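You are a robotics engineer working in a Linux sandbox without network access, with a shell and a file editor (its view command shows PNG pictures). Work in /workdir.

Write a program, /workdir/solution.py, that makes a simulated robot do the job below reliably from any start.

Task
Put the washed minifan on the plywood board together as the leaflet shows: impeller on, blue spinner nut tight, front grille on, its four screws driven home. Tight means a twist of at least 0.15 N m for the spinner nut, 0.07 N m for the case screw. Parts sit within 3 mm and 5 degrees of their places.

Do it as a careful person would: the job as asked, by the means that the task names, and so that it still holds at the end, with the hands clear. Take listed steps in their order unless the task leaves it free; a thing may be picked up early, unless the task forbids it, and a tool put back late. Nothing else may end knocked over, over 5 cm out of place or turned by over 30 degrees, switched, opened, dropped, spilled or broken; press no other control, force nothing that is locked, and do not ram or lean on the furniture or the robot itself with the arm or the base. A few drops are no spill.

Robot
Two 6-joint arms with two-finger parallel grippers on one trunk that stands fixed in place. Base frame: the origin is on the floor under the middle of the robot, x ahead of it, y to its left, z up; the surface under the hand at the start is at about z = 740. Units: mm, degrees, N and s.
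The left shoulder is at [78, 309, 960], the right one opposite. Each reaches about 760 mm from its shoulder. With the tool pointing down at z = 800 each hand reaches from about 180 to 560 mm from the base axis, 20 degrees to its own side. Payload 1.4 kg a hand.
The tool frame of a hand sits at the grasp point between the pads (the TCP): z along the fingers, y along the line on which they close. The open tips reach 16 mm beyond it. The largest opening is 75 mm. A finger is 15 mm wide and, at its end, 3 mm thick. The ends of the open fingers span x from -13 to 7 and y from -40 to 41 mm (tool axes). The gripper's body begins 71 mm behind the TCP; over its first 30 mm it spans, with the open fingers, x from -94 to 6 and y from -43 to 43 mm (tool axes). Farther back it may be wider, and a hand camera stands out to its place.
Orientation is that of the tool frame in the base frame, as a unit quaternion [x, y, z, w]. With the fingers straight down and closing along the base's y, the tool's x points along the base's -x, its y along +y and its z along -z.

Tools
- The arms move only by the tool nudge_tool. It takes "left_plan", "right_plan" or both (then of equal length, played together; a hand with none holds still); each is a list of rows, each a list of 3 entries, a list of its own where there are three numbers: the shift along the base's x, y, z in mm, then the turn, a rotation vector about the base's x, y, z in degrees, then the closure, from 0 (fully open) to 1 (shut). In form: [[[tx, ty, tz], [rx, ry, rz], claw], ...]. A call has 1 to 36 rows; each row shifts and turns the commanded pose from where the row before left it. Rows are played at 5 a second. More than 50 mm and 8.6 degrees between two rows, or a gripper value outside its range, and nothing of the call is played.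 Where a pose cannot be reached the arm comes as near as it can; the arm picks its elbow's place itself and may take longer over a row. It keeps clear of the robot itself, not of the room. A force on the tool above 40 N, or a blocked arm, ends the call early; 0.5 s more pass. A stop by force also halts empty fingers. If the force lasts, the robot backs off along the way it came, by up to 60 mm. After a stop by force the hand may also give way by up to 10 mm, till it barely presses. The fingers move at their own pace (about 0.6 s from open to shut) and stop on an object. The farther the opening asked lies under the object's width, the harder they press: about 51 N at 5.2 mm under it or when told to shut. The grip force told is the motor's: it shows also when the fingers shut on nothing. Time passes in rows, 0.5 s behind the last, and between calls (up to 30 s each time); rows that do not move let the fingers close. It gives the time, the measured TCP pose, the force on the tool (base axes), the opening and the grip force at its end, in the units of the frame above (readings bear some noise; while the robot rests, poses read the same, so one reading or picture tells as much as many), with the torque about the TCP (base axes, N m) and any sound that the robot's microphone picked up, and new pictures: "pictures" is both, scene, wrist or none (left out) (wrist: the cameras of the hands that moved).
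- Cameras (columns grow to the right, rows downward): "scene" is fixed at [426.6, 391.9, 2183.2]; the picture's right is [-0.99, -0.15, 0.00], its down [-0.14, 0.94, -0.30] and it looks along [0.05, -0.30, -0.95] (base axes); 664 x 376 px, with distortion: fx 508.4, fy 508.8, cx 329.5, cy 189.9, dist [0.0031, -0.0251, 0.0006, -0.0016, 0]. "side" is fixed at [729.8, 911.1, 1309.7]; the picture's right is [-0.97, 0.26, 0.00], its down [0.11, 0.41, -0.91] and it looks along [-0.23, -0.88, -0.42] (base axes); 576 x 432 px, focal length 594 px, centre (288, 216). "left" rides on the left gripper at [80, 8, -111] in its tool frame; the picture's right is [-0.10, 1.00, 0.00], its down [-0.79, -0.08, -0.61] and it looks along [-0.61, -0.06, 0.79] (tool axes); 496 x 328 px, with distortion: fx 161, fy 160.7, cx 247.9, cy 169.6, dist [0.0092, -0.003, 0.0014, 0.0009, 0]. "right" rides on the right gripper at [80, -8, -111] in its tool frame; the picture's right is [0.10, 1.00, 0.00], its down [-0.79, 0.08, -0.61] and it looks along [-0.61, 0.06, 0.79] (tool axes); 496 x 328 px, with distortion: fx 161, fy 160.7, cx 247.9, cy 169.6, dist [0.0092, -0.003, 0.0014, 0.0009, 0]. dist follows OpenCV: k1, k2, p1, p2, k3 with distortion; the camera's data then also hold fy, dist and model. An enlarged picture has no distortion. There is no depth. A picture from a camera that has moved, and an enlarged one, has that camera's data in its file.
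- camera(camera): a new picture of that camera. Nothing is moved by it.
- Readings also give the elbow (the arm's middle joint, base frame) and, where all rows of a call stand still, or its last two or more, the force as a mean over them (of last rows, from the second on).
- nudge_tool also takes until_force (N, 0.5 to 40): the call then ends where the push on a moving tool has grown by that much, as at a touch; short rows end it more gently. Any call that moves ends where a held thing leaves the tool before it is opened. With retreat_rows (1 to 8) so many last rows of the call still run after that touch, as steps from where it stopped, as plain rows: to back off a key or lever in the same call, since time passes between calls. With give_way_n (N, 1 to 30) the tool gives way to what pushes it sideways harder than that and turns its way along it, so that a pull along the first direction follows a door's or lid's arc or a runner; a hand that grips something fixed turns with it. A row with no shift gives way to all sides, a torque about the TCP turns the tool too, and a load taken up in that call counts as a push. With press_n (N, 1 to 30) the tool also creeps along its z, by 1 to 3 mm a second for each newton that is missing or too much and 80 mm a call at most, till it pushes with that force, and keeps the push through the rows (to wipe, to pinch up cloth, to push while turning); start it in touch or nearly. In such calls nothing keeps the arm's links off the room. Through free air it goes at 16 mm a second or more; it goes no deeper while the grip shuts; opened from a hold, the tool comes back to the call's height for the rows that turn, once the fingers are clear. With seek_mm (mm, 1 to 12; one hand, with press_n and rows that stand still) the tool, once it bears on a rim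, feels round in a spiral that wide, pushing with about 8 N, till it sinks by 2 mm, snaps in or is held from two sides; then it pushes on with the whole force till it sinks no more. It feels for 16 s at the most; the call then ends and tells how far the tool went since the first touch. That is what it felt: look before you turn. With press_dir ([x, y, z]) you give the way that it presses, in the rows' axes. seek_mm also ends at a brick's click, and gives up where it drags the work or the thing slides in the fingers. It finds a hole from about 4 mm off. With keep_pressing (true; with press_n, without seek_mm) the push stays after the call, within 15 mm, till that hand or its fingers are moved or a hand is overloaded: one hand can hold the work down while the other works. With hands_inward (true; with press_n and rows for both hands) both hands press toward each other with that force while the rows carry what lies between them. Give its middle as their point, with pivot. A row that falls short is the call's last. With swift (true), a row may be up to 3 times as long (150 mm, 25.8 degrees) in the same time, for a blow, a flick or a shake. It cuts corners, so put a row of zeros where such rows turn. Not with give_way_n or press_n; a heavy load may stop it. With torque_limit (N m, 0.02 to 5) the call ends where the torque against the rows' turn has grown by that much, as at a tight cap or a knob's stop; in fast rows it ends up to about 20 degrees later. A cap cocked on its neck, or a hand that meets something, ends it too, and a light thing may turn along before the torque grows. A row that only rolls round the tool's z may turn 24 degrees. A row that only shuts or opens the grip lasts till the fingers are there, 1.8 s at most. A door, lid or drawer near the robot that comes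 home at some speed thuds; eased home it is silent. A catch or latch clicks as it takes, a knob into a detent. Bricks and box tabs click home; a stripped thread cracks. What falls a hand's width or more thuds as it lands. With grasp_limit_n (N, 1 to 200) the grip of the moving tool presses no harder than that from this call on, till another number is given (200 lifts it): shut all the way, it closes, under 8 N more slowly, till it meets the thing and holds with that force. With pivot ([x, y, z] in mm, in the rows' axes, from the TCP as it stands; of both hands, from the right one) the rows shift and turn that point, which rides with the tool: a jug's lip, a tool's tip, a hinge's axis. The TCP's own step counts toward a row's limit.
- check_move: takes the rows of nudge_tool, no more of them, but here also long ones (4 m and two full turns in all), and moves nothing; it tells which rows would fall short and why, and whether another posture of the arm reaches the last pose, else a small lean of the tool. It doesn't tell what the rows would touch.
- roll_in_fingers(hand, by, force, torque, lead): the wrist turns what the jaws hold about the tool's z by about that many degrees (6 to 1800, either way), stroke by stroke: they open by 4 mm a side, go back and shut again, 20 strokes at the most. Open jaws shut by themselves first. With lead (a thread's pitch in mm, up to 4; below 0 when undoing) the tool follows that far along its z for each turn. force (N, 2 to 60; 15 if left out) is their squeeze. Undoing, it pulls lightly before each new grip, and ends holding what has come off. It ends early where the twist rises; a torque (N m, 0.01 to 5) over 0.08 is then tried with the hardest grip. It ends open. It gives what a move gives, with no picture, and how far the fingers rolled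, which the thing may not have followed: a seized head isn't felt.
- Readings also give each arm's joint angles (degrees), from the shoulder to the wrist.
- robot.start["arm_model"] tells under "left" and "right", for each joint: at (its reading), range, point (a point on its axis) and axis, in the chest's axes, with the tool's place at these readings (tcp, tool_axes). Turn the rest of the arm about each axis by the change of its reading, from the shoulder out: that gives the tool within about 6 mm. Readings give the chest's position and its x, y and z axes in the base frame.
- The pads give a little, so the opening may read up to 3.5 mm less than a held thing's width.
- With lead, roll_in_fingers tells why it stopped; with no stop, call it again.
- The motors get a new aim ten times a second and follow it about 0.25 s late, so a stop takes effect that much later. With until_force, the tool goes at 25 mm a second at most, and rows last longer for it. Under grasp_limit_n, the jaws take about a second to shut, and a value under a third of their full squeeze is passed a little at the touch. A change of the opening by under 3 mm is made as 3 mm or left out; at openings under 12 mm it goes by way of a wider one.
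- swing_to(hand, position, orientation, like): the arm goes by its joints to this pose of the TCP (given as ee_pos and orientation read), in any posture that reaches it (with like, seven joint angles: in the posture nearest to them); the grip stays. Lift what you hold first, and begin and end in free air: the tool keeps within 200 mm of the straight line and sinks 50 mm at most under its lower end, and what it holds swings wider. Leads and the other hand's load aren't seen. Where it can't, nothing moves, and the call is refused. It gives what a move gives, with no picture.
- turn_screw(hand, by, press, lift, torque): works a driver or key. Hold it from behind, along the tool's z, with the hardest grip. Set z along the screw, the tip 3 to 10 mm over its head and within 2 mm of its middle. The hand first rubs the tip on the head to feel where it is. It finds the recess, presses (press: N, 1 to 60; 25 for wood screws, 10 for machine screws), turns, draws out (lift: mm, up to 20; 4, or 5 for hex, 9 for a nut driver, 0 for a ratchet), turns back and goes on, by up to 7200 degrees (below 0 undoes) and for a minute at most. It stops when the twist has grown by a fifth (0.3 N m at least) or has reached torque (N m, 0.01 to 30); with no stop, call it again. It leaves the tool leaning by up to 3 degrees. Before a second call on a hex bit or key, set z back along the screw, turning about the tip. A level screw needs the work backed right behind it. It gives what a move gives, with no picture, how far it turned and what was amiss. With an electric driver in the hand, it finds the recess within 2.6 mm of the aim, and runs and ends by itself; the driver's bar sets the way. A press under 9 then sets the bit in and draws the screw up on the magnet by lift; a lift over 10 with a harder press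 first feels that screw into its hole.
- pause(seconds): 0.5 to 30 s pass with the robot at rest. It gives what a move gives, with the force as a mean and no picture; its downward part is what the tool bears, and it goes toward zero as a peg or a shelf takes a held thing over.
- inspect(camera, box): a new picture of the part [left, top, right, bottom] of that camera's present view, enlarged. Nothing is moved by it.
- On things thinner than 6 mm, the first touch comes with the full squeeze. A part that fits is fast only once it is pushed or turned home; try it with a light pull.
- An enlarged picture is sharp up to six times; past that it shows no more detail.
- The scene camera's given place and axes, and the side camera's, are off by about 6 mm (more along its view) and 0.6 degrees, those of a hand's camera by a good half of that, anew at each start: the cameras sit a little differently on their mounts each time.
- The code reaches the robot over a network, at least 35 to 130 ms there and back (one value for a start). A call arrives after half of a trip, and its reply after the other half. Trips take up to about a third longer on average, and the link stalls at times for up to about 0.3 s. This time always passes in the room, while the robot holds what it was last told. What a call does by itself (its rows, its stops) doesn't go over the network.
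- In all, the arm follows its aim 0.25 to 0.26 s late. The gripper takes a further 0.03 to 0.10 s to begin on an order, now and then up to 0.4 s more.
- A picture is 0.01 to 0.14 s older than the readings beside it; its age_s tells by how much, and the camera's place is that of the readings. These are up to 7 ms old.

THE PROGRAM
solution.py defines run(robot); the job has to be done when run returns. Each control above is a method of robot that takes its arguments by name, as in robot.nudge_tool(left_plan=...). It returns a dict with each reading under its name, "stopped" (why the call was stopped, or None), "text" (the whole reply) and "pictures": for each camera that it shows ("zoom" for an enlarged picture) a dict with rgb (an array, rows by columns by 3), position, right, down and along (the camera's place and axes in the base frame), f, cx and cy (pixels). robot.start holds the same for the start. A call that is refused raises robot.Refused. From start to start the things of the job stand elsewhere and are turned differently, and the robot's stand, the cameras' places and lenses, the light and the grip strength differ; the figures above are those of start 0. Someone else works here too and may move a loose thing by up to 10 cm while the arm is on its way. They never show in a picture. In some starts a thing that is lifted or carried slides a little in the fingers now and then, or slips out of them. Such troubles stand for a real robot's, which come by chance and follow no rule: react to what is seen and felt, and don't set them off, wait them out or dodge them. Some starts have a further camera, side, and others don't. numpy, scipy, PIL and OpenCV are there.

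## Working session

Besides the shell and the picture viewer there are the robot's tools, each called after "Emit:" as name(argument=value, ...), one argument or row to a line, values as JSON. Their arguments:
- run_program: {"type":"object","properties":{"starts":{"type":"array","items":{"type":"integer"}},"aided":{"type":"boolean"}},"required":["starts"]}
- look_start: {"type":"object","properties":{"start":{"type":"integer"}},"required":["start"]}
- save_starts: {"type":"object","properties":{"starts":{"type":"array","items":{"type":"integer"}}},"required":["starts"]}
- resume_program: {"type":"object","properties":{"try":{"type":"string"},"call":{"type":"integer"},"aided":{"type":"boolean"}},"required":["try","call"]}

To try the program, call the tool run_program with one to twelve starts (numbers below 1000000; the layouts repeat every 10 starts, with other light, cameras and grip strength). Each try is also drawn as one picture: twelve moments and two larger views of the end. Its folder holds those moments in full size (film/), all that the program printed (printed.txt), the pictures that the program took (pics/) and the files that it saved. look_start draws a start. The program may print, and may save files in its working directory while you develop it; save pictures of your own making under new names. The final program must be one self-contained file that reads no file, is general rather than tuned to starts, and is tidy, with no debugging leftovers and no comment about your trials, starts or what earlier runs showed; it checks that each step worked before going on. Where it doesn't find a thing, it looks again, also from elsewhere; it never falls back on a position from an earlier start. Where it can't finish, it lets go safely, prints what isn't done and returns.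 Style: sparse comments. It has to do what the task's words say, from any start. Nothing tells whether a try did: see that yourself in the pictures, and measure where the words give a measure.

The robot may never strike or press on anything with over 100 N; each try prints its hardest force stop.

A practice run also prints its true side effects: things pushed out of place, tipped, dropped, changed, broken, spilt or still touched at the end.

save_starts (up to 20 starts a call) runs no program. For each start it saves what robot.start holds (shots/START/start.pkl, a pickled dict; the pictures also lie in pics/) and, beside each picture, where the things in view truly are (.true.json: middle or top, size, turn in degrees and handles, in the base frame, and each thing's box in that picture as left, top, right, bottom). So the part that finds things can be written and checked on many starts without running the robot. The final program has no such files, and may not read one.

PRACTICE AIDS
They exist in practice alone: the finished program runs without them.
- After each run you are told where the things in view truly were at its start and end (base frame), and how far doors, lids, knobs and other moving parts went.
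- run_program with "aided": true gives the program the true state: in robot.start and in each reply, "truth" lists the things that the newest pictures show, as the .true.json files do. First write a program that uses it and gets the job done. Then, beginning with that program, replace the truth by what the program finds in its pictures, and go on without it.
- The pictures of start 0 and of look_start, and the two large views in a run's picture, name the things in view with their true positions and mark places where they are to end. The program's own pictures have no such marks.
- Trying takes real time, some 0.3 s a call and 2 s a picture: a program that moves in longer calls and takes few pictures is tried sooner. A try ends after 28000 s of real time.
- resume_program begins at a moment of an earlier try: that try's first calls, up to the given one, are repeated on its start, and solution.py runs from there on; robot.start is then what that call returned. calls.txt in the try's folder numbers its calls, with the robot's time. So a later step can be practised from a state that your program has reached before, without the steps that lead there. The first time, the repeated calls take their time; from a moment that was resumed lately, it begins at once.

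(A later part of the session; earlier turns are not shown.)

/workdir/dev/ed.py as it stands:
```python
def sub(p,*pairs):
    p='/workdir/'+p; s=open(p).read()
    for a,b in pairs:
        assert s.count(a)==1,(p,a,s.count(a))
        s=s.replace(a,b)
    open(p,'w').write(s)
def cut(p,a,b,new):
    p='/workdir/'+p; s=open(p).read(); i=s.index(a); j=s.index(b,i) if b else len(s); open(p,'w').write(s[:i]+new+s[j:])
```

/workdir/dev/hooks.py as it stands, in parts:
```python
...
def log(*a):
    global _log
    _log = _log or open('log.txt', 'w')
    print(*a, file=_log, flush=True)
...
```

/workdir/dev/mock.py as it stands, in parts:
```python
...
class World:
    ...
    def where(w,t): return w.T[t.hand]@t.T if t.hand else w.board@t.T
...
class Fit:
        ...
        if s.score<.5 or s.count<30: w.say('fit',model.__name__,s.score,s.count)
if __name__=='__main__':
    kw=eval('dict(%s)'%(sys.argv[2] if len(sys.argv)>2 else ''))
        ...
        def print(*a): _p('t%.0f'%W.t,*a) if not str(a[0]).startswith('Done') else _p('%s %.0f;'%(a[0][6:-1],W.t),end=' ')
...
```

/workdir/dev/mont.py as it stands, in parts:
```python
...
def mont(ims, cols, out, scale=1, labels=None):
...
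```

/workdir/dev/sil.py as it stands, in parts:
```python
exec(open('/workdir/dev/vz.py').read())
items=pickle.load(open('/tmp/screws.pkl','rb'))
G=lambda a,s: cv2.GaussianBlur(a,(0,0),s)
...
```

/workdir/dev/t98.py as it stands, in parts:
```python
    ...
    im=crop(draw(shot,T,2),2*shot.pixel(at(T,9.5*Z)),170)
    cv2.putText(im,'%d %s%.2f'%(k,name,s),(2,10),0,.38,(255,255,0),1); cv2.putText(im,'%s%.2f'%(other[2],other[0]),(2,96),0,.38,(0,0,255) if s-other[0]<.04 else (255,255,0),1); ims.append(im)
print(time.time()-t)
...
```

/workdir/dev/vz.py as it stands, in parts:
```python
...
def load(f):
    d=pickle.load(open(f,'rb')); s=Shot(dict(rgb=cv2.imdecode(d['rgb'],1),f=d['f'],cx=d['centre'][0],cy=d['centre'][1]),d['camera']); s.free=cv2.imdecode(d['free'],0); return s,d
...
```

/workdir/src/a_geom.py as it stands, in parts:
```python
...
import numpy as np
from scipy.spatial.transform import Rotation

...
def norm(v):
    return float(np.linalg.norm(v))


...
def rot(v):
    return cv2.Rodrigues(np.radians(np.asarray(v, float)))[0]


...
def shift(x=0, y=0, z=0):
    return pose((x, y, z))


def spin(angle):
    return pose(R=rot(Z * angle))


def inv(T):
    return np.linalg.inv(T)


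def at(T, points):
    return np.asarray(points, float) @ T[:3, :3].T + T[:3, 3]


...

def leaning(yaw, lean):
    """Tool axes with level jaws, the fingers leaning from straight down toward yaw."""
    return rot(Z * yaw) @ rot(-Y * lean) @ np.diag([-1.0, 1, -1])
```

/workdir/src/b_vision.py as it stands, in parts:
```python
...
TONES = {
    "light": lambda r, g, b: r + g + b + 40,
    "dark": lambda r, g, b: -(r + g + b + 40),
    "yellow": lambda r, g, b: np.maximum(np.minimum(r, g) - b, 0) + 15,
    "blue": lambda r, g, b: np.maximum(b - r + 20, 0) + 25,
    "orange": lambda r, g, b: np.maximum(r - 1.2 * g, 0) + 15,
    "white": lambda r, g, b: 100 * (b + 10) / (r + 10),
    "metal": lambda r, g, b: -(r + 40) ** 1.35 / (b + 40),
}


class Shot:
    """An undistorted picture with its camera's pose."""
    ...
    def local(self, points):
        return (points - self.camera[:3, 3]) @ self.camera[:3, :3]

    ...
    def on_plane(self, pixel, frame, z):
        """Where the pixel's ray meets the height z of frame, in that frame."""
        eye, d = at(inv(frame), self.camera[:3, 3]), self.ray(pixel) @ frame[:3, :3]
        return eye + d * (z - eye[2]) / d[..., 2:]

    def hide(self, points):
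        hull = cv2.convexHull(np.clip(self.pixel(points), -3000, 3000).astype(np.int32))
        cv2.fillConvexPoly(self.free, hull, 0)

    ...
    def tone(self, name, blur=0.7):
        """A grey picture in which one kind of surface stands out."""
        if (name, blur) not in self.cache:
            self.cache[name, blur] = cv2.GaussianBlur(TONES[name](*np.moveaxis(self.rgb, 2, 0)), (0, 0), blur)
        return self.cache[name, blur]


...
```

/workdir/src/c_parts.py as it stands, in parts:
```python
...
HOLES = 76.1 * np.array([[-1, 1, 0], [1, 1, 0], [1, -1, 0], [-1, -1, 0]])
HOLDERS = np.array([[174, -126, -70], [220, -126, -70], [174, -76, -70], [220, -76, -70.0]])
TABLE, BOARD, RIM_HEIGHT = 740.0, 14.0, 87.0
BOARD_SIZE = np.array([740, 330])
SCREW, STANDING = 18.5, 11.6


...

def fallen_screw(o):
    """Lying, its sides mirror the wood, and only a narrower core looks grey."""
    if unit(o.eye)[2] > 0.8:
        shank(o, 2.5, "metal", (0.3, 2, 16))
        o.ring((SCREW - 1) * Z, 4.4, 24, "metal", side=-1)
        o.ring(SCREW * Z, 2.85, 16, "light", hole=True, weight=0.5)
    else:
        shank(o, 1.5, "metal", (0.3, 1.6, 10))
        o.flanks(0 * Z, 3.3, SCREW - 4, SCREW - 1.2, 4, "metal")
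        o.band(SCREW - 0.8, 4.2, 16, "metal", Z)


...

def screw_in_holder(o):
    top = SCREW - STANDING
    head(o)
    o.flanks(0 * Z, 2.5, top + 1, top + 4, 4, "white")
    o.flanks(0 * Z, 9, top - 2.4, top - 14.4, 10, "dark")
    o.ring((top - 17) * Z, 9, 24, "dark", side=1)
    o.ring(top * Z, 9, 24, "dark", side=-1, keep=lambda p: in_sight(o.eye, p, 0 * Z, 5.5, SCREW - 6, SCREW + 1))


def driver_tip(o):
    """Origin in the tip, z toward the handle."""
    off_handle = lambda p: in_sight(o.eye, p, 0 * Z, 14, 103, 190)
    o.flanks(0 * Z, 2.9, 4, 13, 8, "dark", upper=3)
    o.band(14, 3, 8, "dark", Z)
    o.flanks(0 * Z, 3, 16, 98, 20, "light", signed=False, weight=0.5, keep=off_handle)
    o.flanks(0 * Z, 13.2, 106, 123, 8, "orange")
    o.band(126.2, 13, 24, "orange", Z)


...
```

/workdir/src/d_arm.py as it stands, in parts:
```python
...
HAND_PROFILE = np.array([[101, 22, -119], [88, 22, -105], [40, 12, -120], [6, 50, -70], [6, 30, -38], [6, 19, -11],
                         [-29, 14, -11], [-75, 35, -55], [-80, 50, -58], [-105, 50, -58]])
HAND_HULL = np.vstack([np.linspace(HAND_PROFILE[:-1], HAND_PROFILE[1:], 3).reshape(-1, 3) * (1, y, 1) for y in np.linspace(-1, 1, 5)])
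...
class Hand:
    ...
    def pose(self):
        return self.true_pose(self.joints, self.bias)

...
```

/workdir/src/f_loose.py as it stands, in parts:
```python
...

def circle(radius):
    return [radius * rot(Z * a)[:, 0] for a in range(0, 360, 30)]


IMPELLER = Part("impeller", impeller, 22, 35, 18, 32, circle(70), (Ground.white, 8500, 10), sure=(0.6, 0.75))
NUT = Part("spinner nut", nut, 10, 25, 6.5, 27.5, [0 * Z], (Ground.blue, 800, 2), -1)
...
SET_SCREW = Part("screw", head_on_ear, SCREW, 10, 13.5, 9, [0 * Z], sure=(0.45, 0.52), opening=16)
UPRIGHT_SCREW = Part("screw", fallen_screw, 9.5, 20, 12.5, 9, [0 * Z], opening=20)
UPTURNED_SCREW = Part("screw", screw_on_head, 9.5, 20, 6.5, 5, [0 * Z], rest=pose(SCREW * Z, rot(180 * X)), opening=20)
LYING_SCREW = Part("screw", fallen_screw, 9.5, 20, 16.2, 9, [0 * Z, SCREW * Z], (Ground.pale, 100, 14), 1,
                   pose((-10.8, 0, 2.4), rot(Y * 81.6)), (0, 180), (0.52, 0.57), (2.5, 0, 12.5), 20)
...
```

```bash
cd /workdir && cat > /tmp/e1.py <<'EOF'
exec(open('/workdir/dev/ed.py').read())
sub('src/a_geom.py',("from scipy.spatial.transform import Rotation","from scipy.ndimage import median_filter\nfrom scipy.spatial import ConvexHull\nfrom scipy.spatial.transform import Rotation"),
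('''def leaning(yaw, lean):''','''def circle(radius, n=12):
    return [radius * rot(Z * a)[:, 0] for a in np.arange(n) * 360 / n]


def cylinder(radius, z0, z1):
    """Points all over the side of an upright cylinder."""
    ring = np.array(circle(radius, max(int(radius), 12)))
    return np.vstack([ring + z * Z for z in np.linspace(z0, z1, int(z1 - z0) // 6 + 2)])


def leaning(yaw, lean):'''))
sub('src/b_vision.py',('''    "metal": lambda r, g, b: -(r + 40) ** 1.35 / (b + 40),
}
''','''}


def blurred(image, sigma):
    return cv2.GaussianBlur(image, (0, 0), sigma)
'''),
('''cv2.GaussianBlur(TONES[name](*np.moveaxis(self.rgb, 2, 0)), (0, 0), blur)
        return self.cache[name, blur]
''','''blurred(TONES[name](*np.moveaxis(self.rgb, 2, 0)), blur)
        return self.cache[name, blur]

    def excess(self, image):
        """By how much each pixel exceeds what is usual round it."""
        free = self.free[::8, ::8] > 0
        coarse = np.where(free, image[::8, ::8], np.median(image[::8, ::8][free]) if free.any() else 0)
        return image - cv2.resize(median_filter(coarse, 13), image.shape[::-1])

    def steel(self):
        """From 0 to 1, how much each pixel looks like bright steel: greyer and more finely marked than its ground."""
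        r, g, b = np.moveaxis(self.rgb + 10, 2, 0)
        light, tint = np.log(r + g + b), np.log(blurred(b, 1) / blurred(r, 1))
        marked = blurred(abs(blurred(light, 0.7) - blurred(light, 1.6)), 1.2)
        signs = np.maximum(self.excess(tint), 0) / 0.2 + self.excess(marked) / 0.045
        return np.tanh(np.maximum(signs, 0) ** 2) * self.free
'''))
cut('src/c_parts.py','def fallen_screw(o):','def screw_in_holder(o):','')
sub('src/c_parts.py',('''SCREW, STANDING = 18.5, 11.6
''','''SCREW, STANDING, MID_SCREW = 18.5, 11.6, 9.5 * Z
PEGS = [top + cylinder(9, -17, 0) for top in HOLDERS]
FIXTURE = [cylinder(23, 15, 33), cylinder(99, -10, 15), cylinder(86, -60, -10), cylinder(74, -RIM_HEIGHT, -60), *PEGS,
           *(hole + solid for hole in HOLES for solid in (cylinder(26, -2, 6), cylinder(16, -RIM_HEIGHT, -2)))]
'''),
('''def driver_tip(o):''','''class Silhouette:
    """The best of some poses of a screw, each slid level by up to reach till it covers steel. score is the overlap."""

    def __init__(self, shot, poses, reach):
        self.shot, self.steel, self.free = shot, shot.steel().astype(np.float32), shot.free.astype(np.float32)
        self.score, self.pose = max((self.slide(T, reach) for T in poses), key=lambda found: found[0])

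    def slide(self, T, reach):
        shot, middle = self.shot, at(T, MID_SCREW)
        centre, scale = shot.pixel(middle), min(shot.f / max(shot.local(middle)[2], 30), 6)
        n = int(16 * scale)
        inner, outer = np.zeros((2, 2 * n + 1, 2 * n + 1), np.float32)
        for mask, more in ((inner, 0.3), (outer, 3)):
            for solid in (cylinder(2.5 + more, 0.3 - more, SCREW - 1), cylinder(4.5 + more, SCREW - 4.6 - more, SCREW - 0.4 + more)):
                cv2.fillConvexPoly(mask, cv2.convexHull(np.round(shot.pixel(at(T, solid)) - centre + n).astype(np.int32)), 1)
        under = lambda image, mask: cv2.filter2D(image, -1, mask, borderType=cv2.BORDER_CONSTANT)
        union = np.maximum(under(self.free, inner), 0.7 * inner.sum()) + under(self.steel, outer - inner) + 1
        v, u = np.indices(union.shape)
        near = np.hypot(u - centre[0], v - centre[1]) < reach * scale
        _, score, _, pixel = cv2.minMaxLoc(near * under(self.steel, inner) / union)
        return score, pose(shot.on_plane(pixel, np.eye(4), middle[2]) - middle) @ T


def driver_tip(o):'''))
sub('src/d_arm.py',("[-80, 50, -58], [-105, 50, -58]])","[-80, 50, -58], [-105, 50, -58], [-70, 50, -62], [-30, 50, -66], [6, 50, -70]])"))
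sub('src/f_loose.py',('''def circle(radius):
    return [radius * rot(Z * a)[:, 0] for a in range(0, 360, 30)]


''',''),
('fallen_screw, 9.5, 20, 12.5','None, 9.5, 20, 12.5'),('screw_on_head,','None,'),('fallen_screw, 9.5, 20, 16.2','None, 9.5, 20, 16.2'))
EOF
python3 /tmp/e1.py; cat > dev/t99.py <<'EOF'
exec(open('/workdir/dev/vz.py').read())
items=pickle.load(open('/tmp/screws.pkl','rb'))
RESTS=[spin(a)@LYING_SCREW.rest for a in range(0,360,15)]+[np.eye(4),pose(SCREW*Z,rot(180*X))]
def form(T): return 'U' if T[2,2]>.7 else 'D' if T[2,2]<-.7 else 'L'
def draw(shot,T,s=1):
    im=np.ascontiguousarray(shot.rgb[...,::-1]).astype(np.uint8); im[shot.free==0]=im[shot.free==0]*.7
    im=cv2.resize(im,None,fx=s,fy=s,interpolation=cv2.INTER_CUBIC)
    for radius,zs in ((2.5,(0,SCREW-4.6)),(4.5,(SCREW-4.6,SCREW-.4))):
        px=(shot.pixel(at(T,[p+z*Z for p in circle(radius) for z in zs]))+.5)*s-.5
        cv2.polylines(im,[cv2.convexHull(np.round(px*16).astype(np.int32))],True,(255,0,255),1,cv2.LINE_AA,4)
    return im
def crop(im,c,n,size=100):
    return cv2.resize(cv2.getRectSubPix(np.ascontiguousarray(im).astype(np.uint8),(n,n),tuple(map(float,c))),(size,size),interpolation=cv2.INTER_AREA)
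if __name__=='__main__':
    import collections; print(collections.Counter((i['kind'],bool(i['holder']),bool(i['onboard'])) for i in items))
    sel=[i for i in items if eval(sys.argv[1])]
    ims=[]; t=time.time(); sc=[]
    for k,it in enumerate(sel):
        shot,d=load(it['f']); B=d['meta']['board']; q=at(inv(B)@it['guess'],9.5*Z)
        for solid in FIXTURE: shot.hide(at(B,solid))
        place=B@shift(q[0],q[1],-87-14*(not it['onboard']))
        s=Silhouette(shot,[place@R for R in RESTS],80)
        im=crop(draw(shot,s.pose,2),2*shot.pixel(at(s.pose,9.5*Z)),170)
        shot.hide(at(s.pose,cylinder(9,-5,24)))
        for h in HOLDERS: shot.hide(at(B,h+cylinder(9,0,16)))
        s2=Silhouette(shot,[place@R for R in RESTS[::2]],80); sc.append((s.score,s2.score))
        cv2.putText(im,'%d %s%.2f'%(k,form(s.pose),s.score),(2,10),0,.38,(255,255,0),1); cv2.putText(im,'%.2f'%s2.score,(2,96),0,.38,(0,0,255) if s2.score>.45 else (255,255,0),1); ims.append(im)
    print(time.time()-t,len(sel)); sc=np.array(sc); print(np.percentile(sc,[0,5,25,50,75,95,100],axis=0).T)
    mont(ims,15,'v/a.png')
EOF
python3 dev/t99.py "i['kind']=='search' and not i['holder']"; nproc
```

```text
Counter({('search', False, True): 179, ('above', True, True): 170, ('search', True, True): 146, ('above', False, True): 124, ('down', True, True): 97, ('down', False, True): 87, ('search', False, False): 34})
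202.21429777145386 213
[[0.51 0.59 0.67 0.74 0.8  0.85 0.87]
 [0.07 0.36 0.48 0.64 0.67 0.72 0.77]]
2
```

View /workdir/v/a.png

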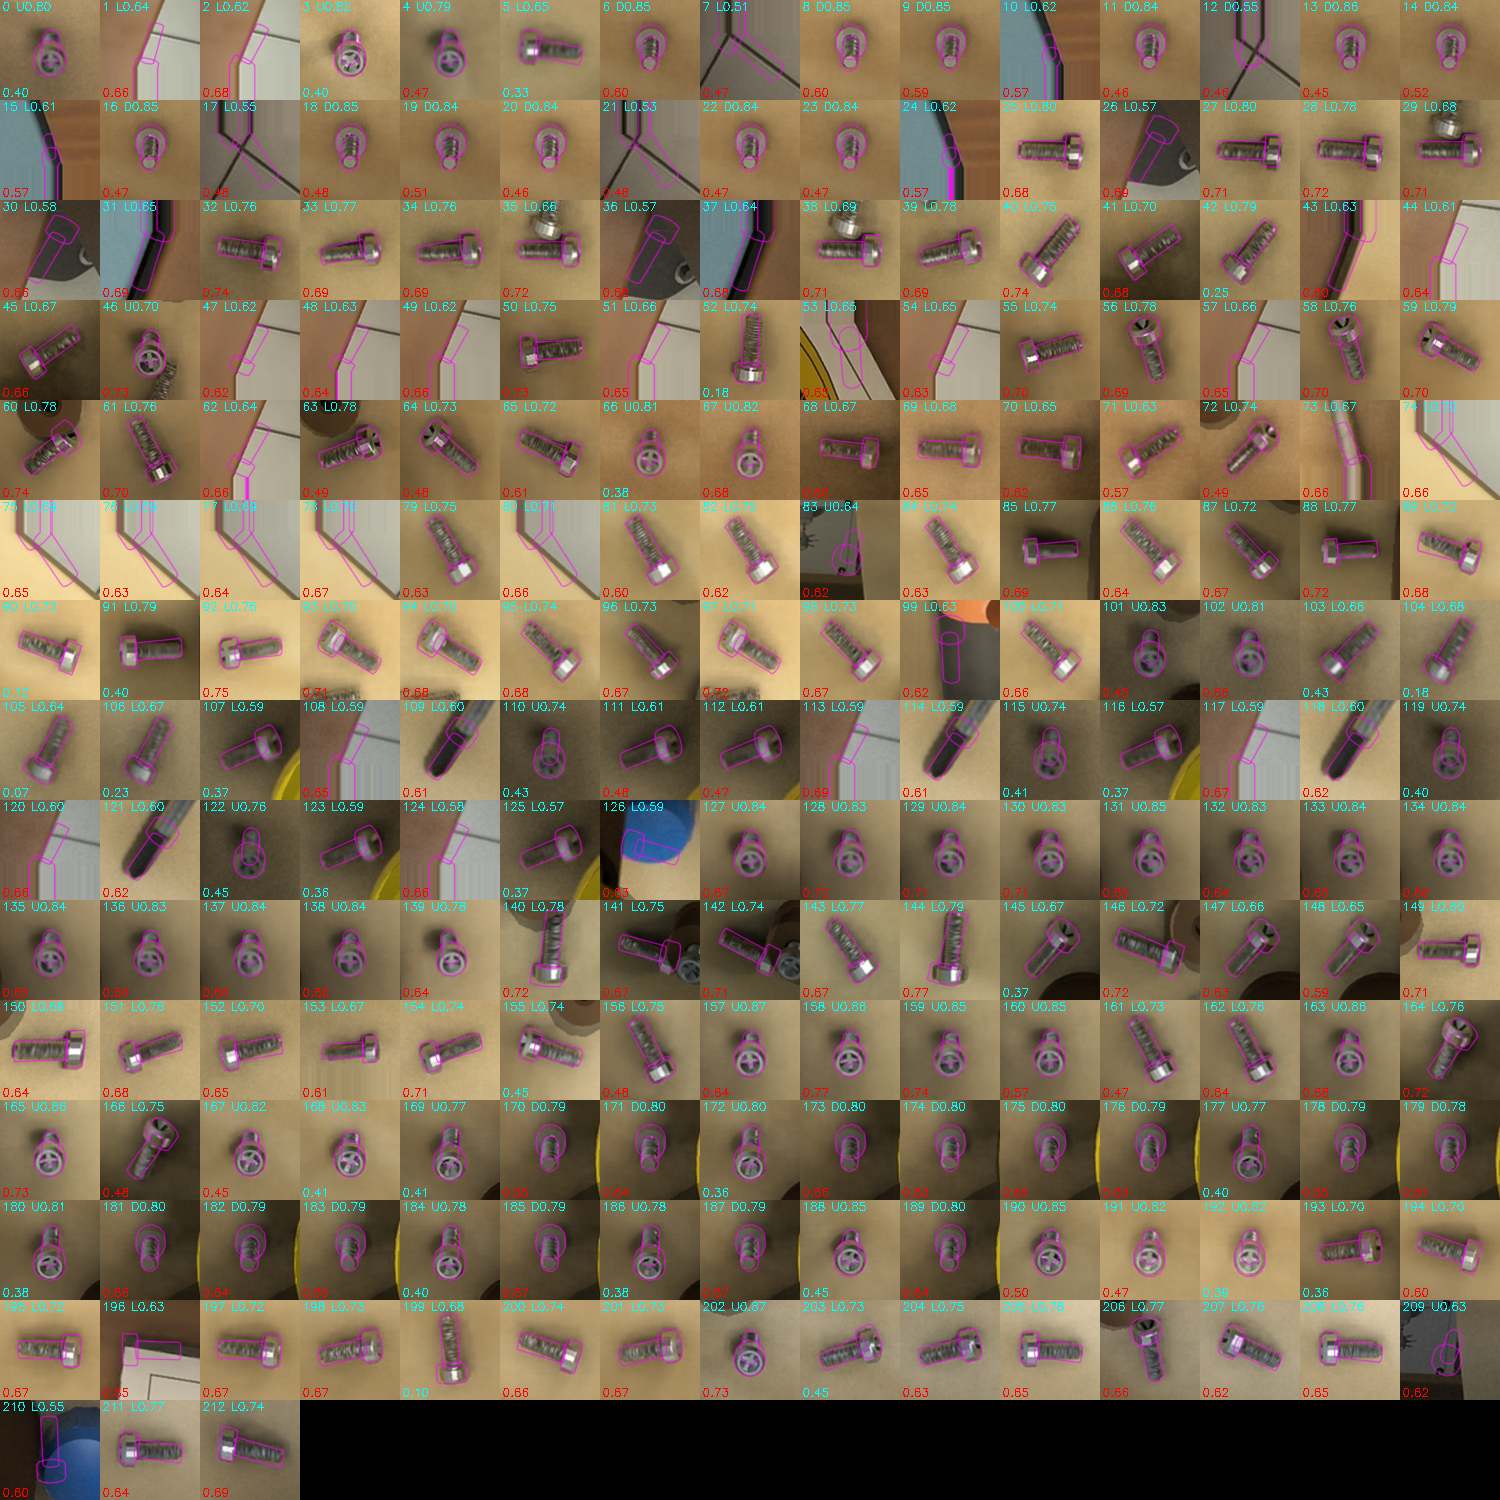

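```bash
cd /workdir && cat > /tmp/e2.py <<'EOF'
exec(open('/workdir/dev/ed.py').read())
cut('src/c_parts.py','class Silhouette:','def driver_tip(o):','''class Silhouette:
    """The best of some poses of a screw, each slid level by up to reach till it covers steel. score is the overlap."""

    def __init__(self, shot, poses, reach):
        self.shot, self.steel, self.free = shot, shot.steel(), shot.free.astype(np.float32)
        middle = at(poses[0], MID_SCREW)
        self.scale = min(shot.f / max(shot.local(middle)[2], 30), 6)
        pixels = np.dstack(np.indices(shot.free.shape)[::-1])
        inside = (abs(pixels - pixels[-1, -1] / 2) < pixels[-1, -1] / 2 - 12 * self.scale).all(2)
        self.near = inside & (np.linalg.norm(pixels - shot.pixel(middle), axis=2) < reach * self.scale)
        self.score, self.pose = max(map(self.slide, poses), key=lambda found: found[0])
        round_it = np.linalg.norm(pixels - shot.pixel(at(self.pose, MID_SCREW)), axis=2) / self.scale
        self.clutter = self.steel[abs(round_it - 20) < 6].sum() / self.scale ** 2

    def slide(self, T):
        shot, middle, n = self.shot, at(T, MID_SCREW), int(16 * self.scale)
        inner, outer = np.zeros((2, 2 * n + 1, 2 * n + 1), np.float32)
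        for mask, more in ((inner, 0.3), (outer, 3)):
            for solid in (cylinder(2.5 + more, 0.3 - more, SCREW - 1), cylinder(4.5 + more, SCREW - 4.6 - more, SCREW - 0.4 + more)):
                corners = np.round(shot.pixel(at(T, solid)) - shot.pixel(middle) + n)
                cv2.fillConvexPoly(mask, cv2.convexHull(corners.astype(np.int32)), 1)
        under = lambda image, mask: cv2.filter2D(image, -1, mask, borderType=cv2.BORDER_CONSTANT) + 1e-3
        ring = outer - inner
        beside = under(self.steel, ring) * ring.sum() / np.maximum(under(self.free, ring), 1)
        overlap = under(self.steel, inner) / (np.maximum(under(self.free, inner), 0.8 * inner.sum()) + beside + 1)
        _, score, _, pixel = cv2.minMaxLoc(overlap * self.near)
        return score, pose(shot.on_plane(pixel, np.eye(4), middle[2]) - middle) @ T


''')
EOF
python3 /tmp/e2.py; cat > dev/t100.py <<'EOF'
exec(open('/workdir/dev/t99.py').read().split("if __name__")[0])
from multiprocessing import Pool
cv2.setNumThreads(1)
def one(it):
    shot,d=load(it['f']); B=d['meta']['board']; q=at(inv(B)@it['guess'],9.5*Z); out=[]
    for solid in FIXTURE: shot.hide(at(B,solid))
    for h in HOLDERS: shot.hide(at(B,h+cylinder(7,0,14)))
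    place=B@shift(q[0],q[1],-87-14*(not it['onboard']))
    for j in range(2):
        s=Silhouette(shot,[place@R for R in RESTS],80)
        im=crop(draw(shot,s.pose,2),2*shot.pixel(at(s.pose,9.5*Z)),240)
        cv2.putText(im,'%s%.2f %d'%(form(s.pose),s.score,s.clutter),(2,10),0,.38,(255,255,0),1); p=at(inv(B)@s.pose,9.5*Z)
        cv2.putText(im,'%d %d'%tuple(p[:2]),(2,96),0,.38,(255,255,0),1)
        out.append((s.score,s.clutter,it['f'].split('/')[1],p,im))
        shot.hide(at(s.pose,cylinder(9,-5,24)))
    return out
if __name__=='__main__':
    sel=[i for i in items if i['kind']=='search' and not i['holder']]
    res=sum(Pool(2).map(one,sel),[]); pickle.dump(res,open('/tmp/res.pkl','wb'))
    keep=[]
    for r in sorted(res,key=lambda r:-r[0]):
        if .4<r[0] and not any(k[2]==r[2] and norm(k[3]-r[3])<8 for k in keep): keep.append(r)
    print(len(keep)); mont([r[4] for r in keep[:180]],15,'v/a.png')
EOF
OMP_NUM_THREADS=1 python3 dev/t100.py
```

```text
144
```

View /workdir/v/a.png

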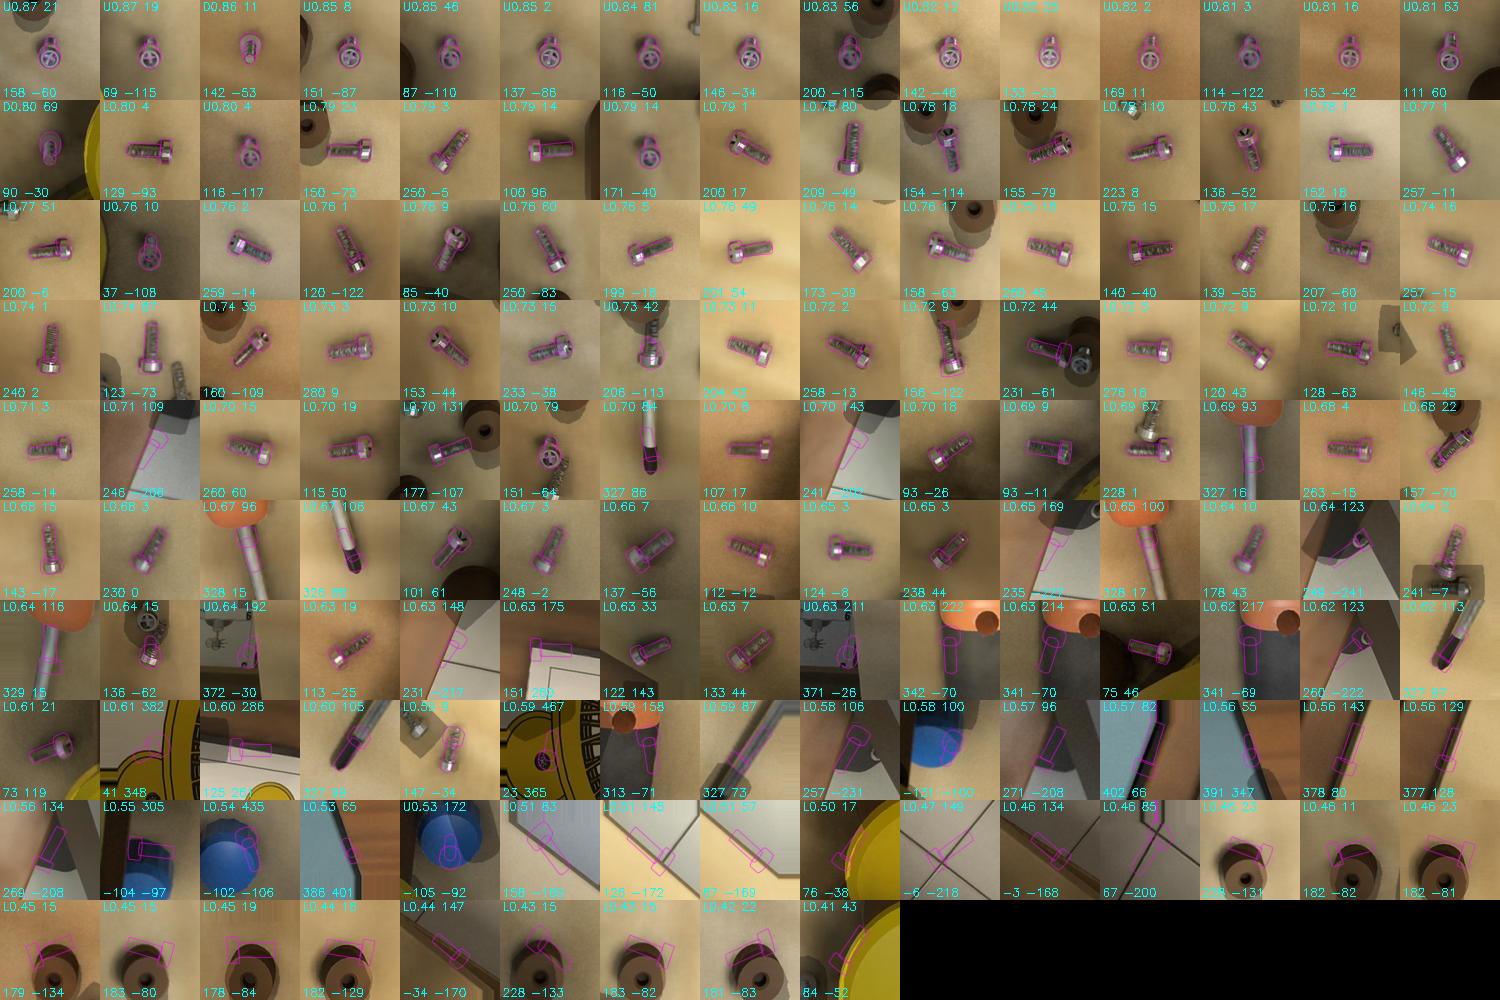

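```bash
cd /workdir && cat > /tmp/e3.py <<'EOF'
exec(open('/workdir/dev/ed.py').read())
cut('src/c_parts.py','class Silhouette:','    def slide(self, T):','''class Silhouette:
    """The best of some poses of a screw, each slid level by up to reach onto a short patch of steel. score is the overlap."""

    def __init__(self, shot, poses, reach):
        self.shot, self.steel, self.free = shot, shot.steel(), shot.free.astype(np.float32)
        middle, pixels = at(poses[0], MID_SCREW), np.dstack(np.indices(shot.free.shape)[::-1])
        self.scale = scale = min(shot.f / max(shot.local(middle)[2], 30), 6)
        _, labels, stats, _ = cv2.connectedComponentsWithStats((blurred(self.steel, scale) > 0.35).astype(np.uint8))
        short = np.hypot(stats[:, 2], stats[:, 3]) < 50 * scale
        inside = (abs(pixels - pixels[-1, -1] / 2) < pixels[-1, -1] / 2 - 12 * scale).all(2)
        self.near = short[labels] & inside & (np.linalg.norm(pixels - shot.pixel(middle), axis=2) < reach * scale)
        self.score, self.pose = max(map(self.slide, poses), key=lambda found: found[0]) if self.near.any() else (0, poses[0])

''')
EOF
python3 /tmp/e3.py; sed -i 's/s\.clutter/0/g' dev/t100.py; OMP_NUM_THREADS=1 python3 dev/t100.py
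```

```text
116
```

View /workdir/v/a.png

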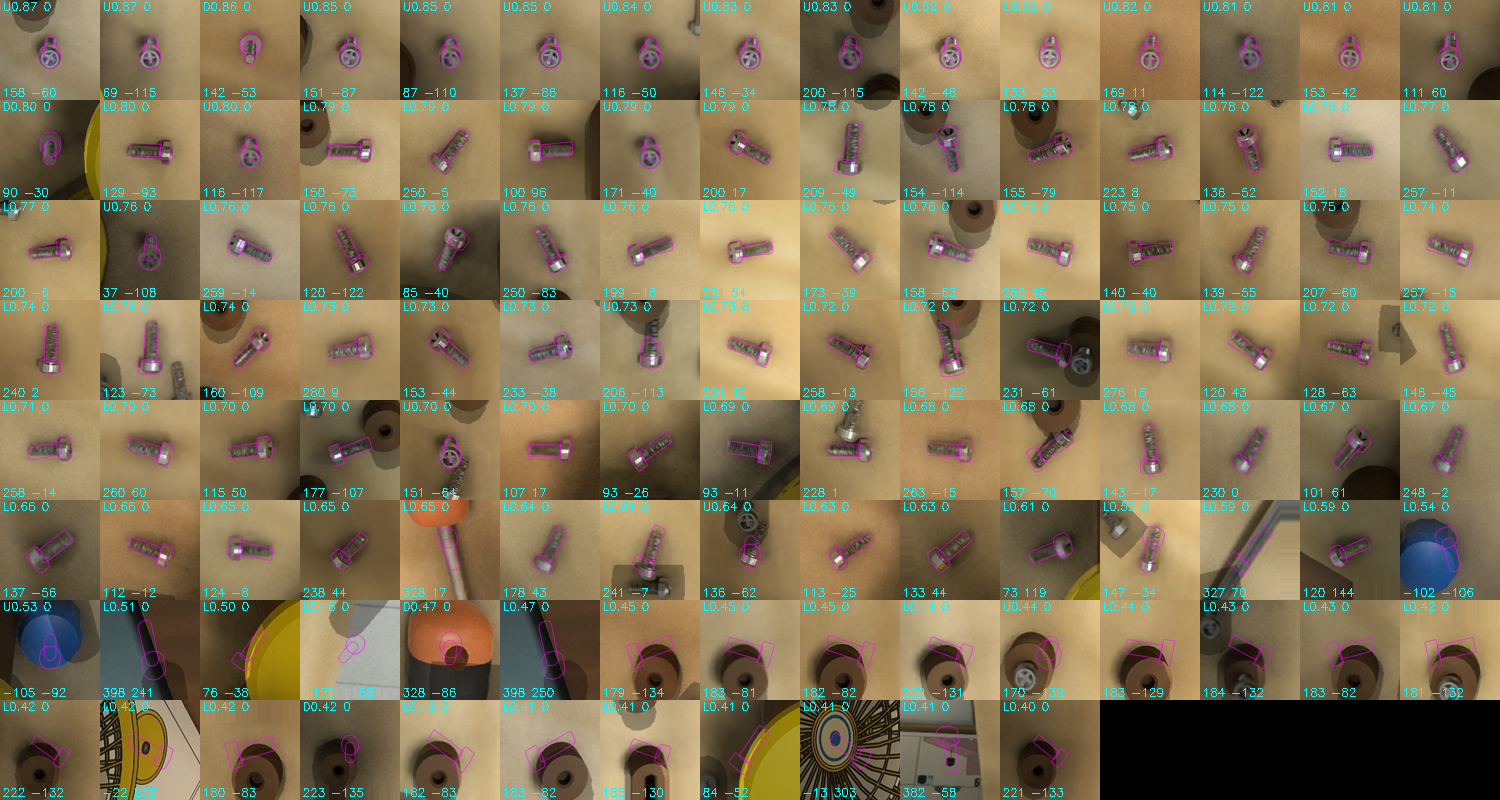

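```bash
cd /workdir && cat > dev/t101.py <<'EOF'
exec(open('/workdir/dev/t99.py').read().split("if __name__")[0])
from multiprocessing import Pool
cv2.setNumThreads(1)
def one(it):
    shot,d=load(it['f']); B=d['meta']['board']; G=it['guess']; m=at(G,MID_SCREW)
    k=3/(shot.f/shot.local(m)[2])
    s2=Shot(dict(rgb=cv2.resize(shot.rgb,None,fx=k,fy=k,interpolation=cv2.INTER_AREA),f=shot.f*k,cx=(shot.centre[0]+.5)*k-.5,cy=(shot.centre[1]+.5)*k-.5),shot.camera)
    s2.rgb=blurred(s2.rgb,.5); s2.free=cv2.resize(shot.free,s2.rgb.shape[1::-1],interpolation=cv2.INTER_NEAREST); shot=s2
    for solid in FIXTURE: shot.hide(at(B,solid))
    s=Silhouette(shot,[pose(m)@spin(a)@pose(-m)@G for a in (0,-8,8,-16,16)],12 if it['kind']=='above' else 5)
    im=crop(draw(shot,s.pose,2),2*shot.pixel(at(s.pose,9.5*Z)),220)
    cv2.putText(im,'%s%.2f %s'%(form(s.pose),s.score,it['kind'][0]),(2,10),0,.38,(255,255,0),1)
    dd=(at(s.pose,MID_SCREW)-at(it['pose'],MID_SCREW))@d['meta']['hand'][:3,:3]
    cv2.putText(im,'%.2f %.1f %.1f'%(it['score'],dd[0],dd[1]),(2,96),0,.38,(255,255,0),1)
    return s.score,im
sel=[i for i in items if i['kind']!='search' and not i['holder']]
res=Pool(2).map(one,sel); res.sort(key=lambda r:r[0]); print(np.percentile([r[0] for r in res],[0,5,10,25,50,75]))
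mont([r[1] for r in res[:45]+res[45::4]],15,'v/a.png')
EOF
OMP_NUM_THREADS=1 python3 dev/t101.py
```

```text
[0.   0.31 0.45 0.63 0.7  0.74]
```

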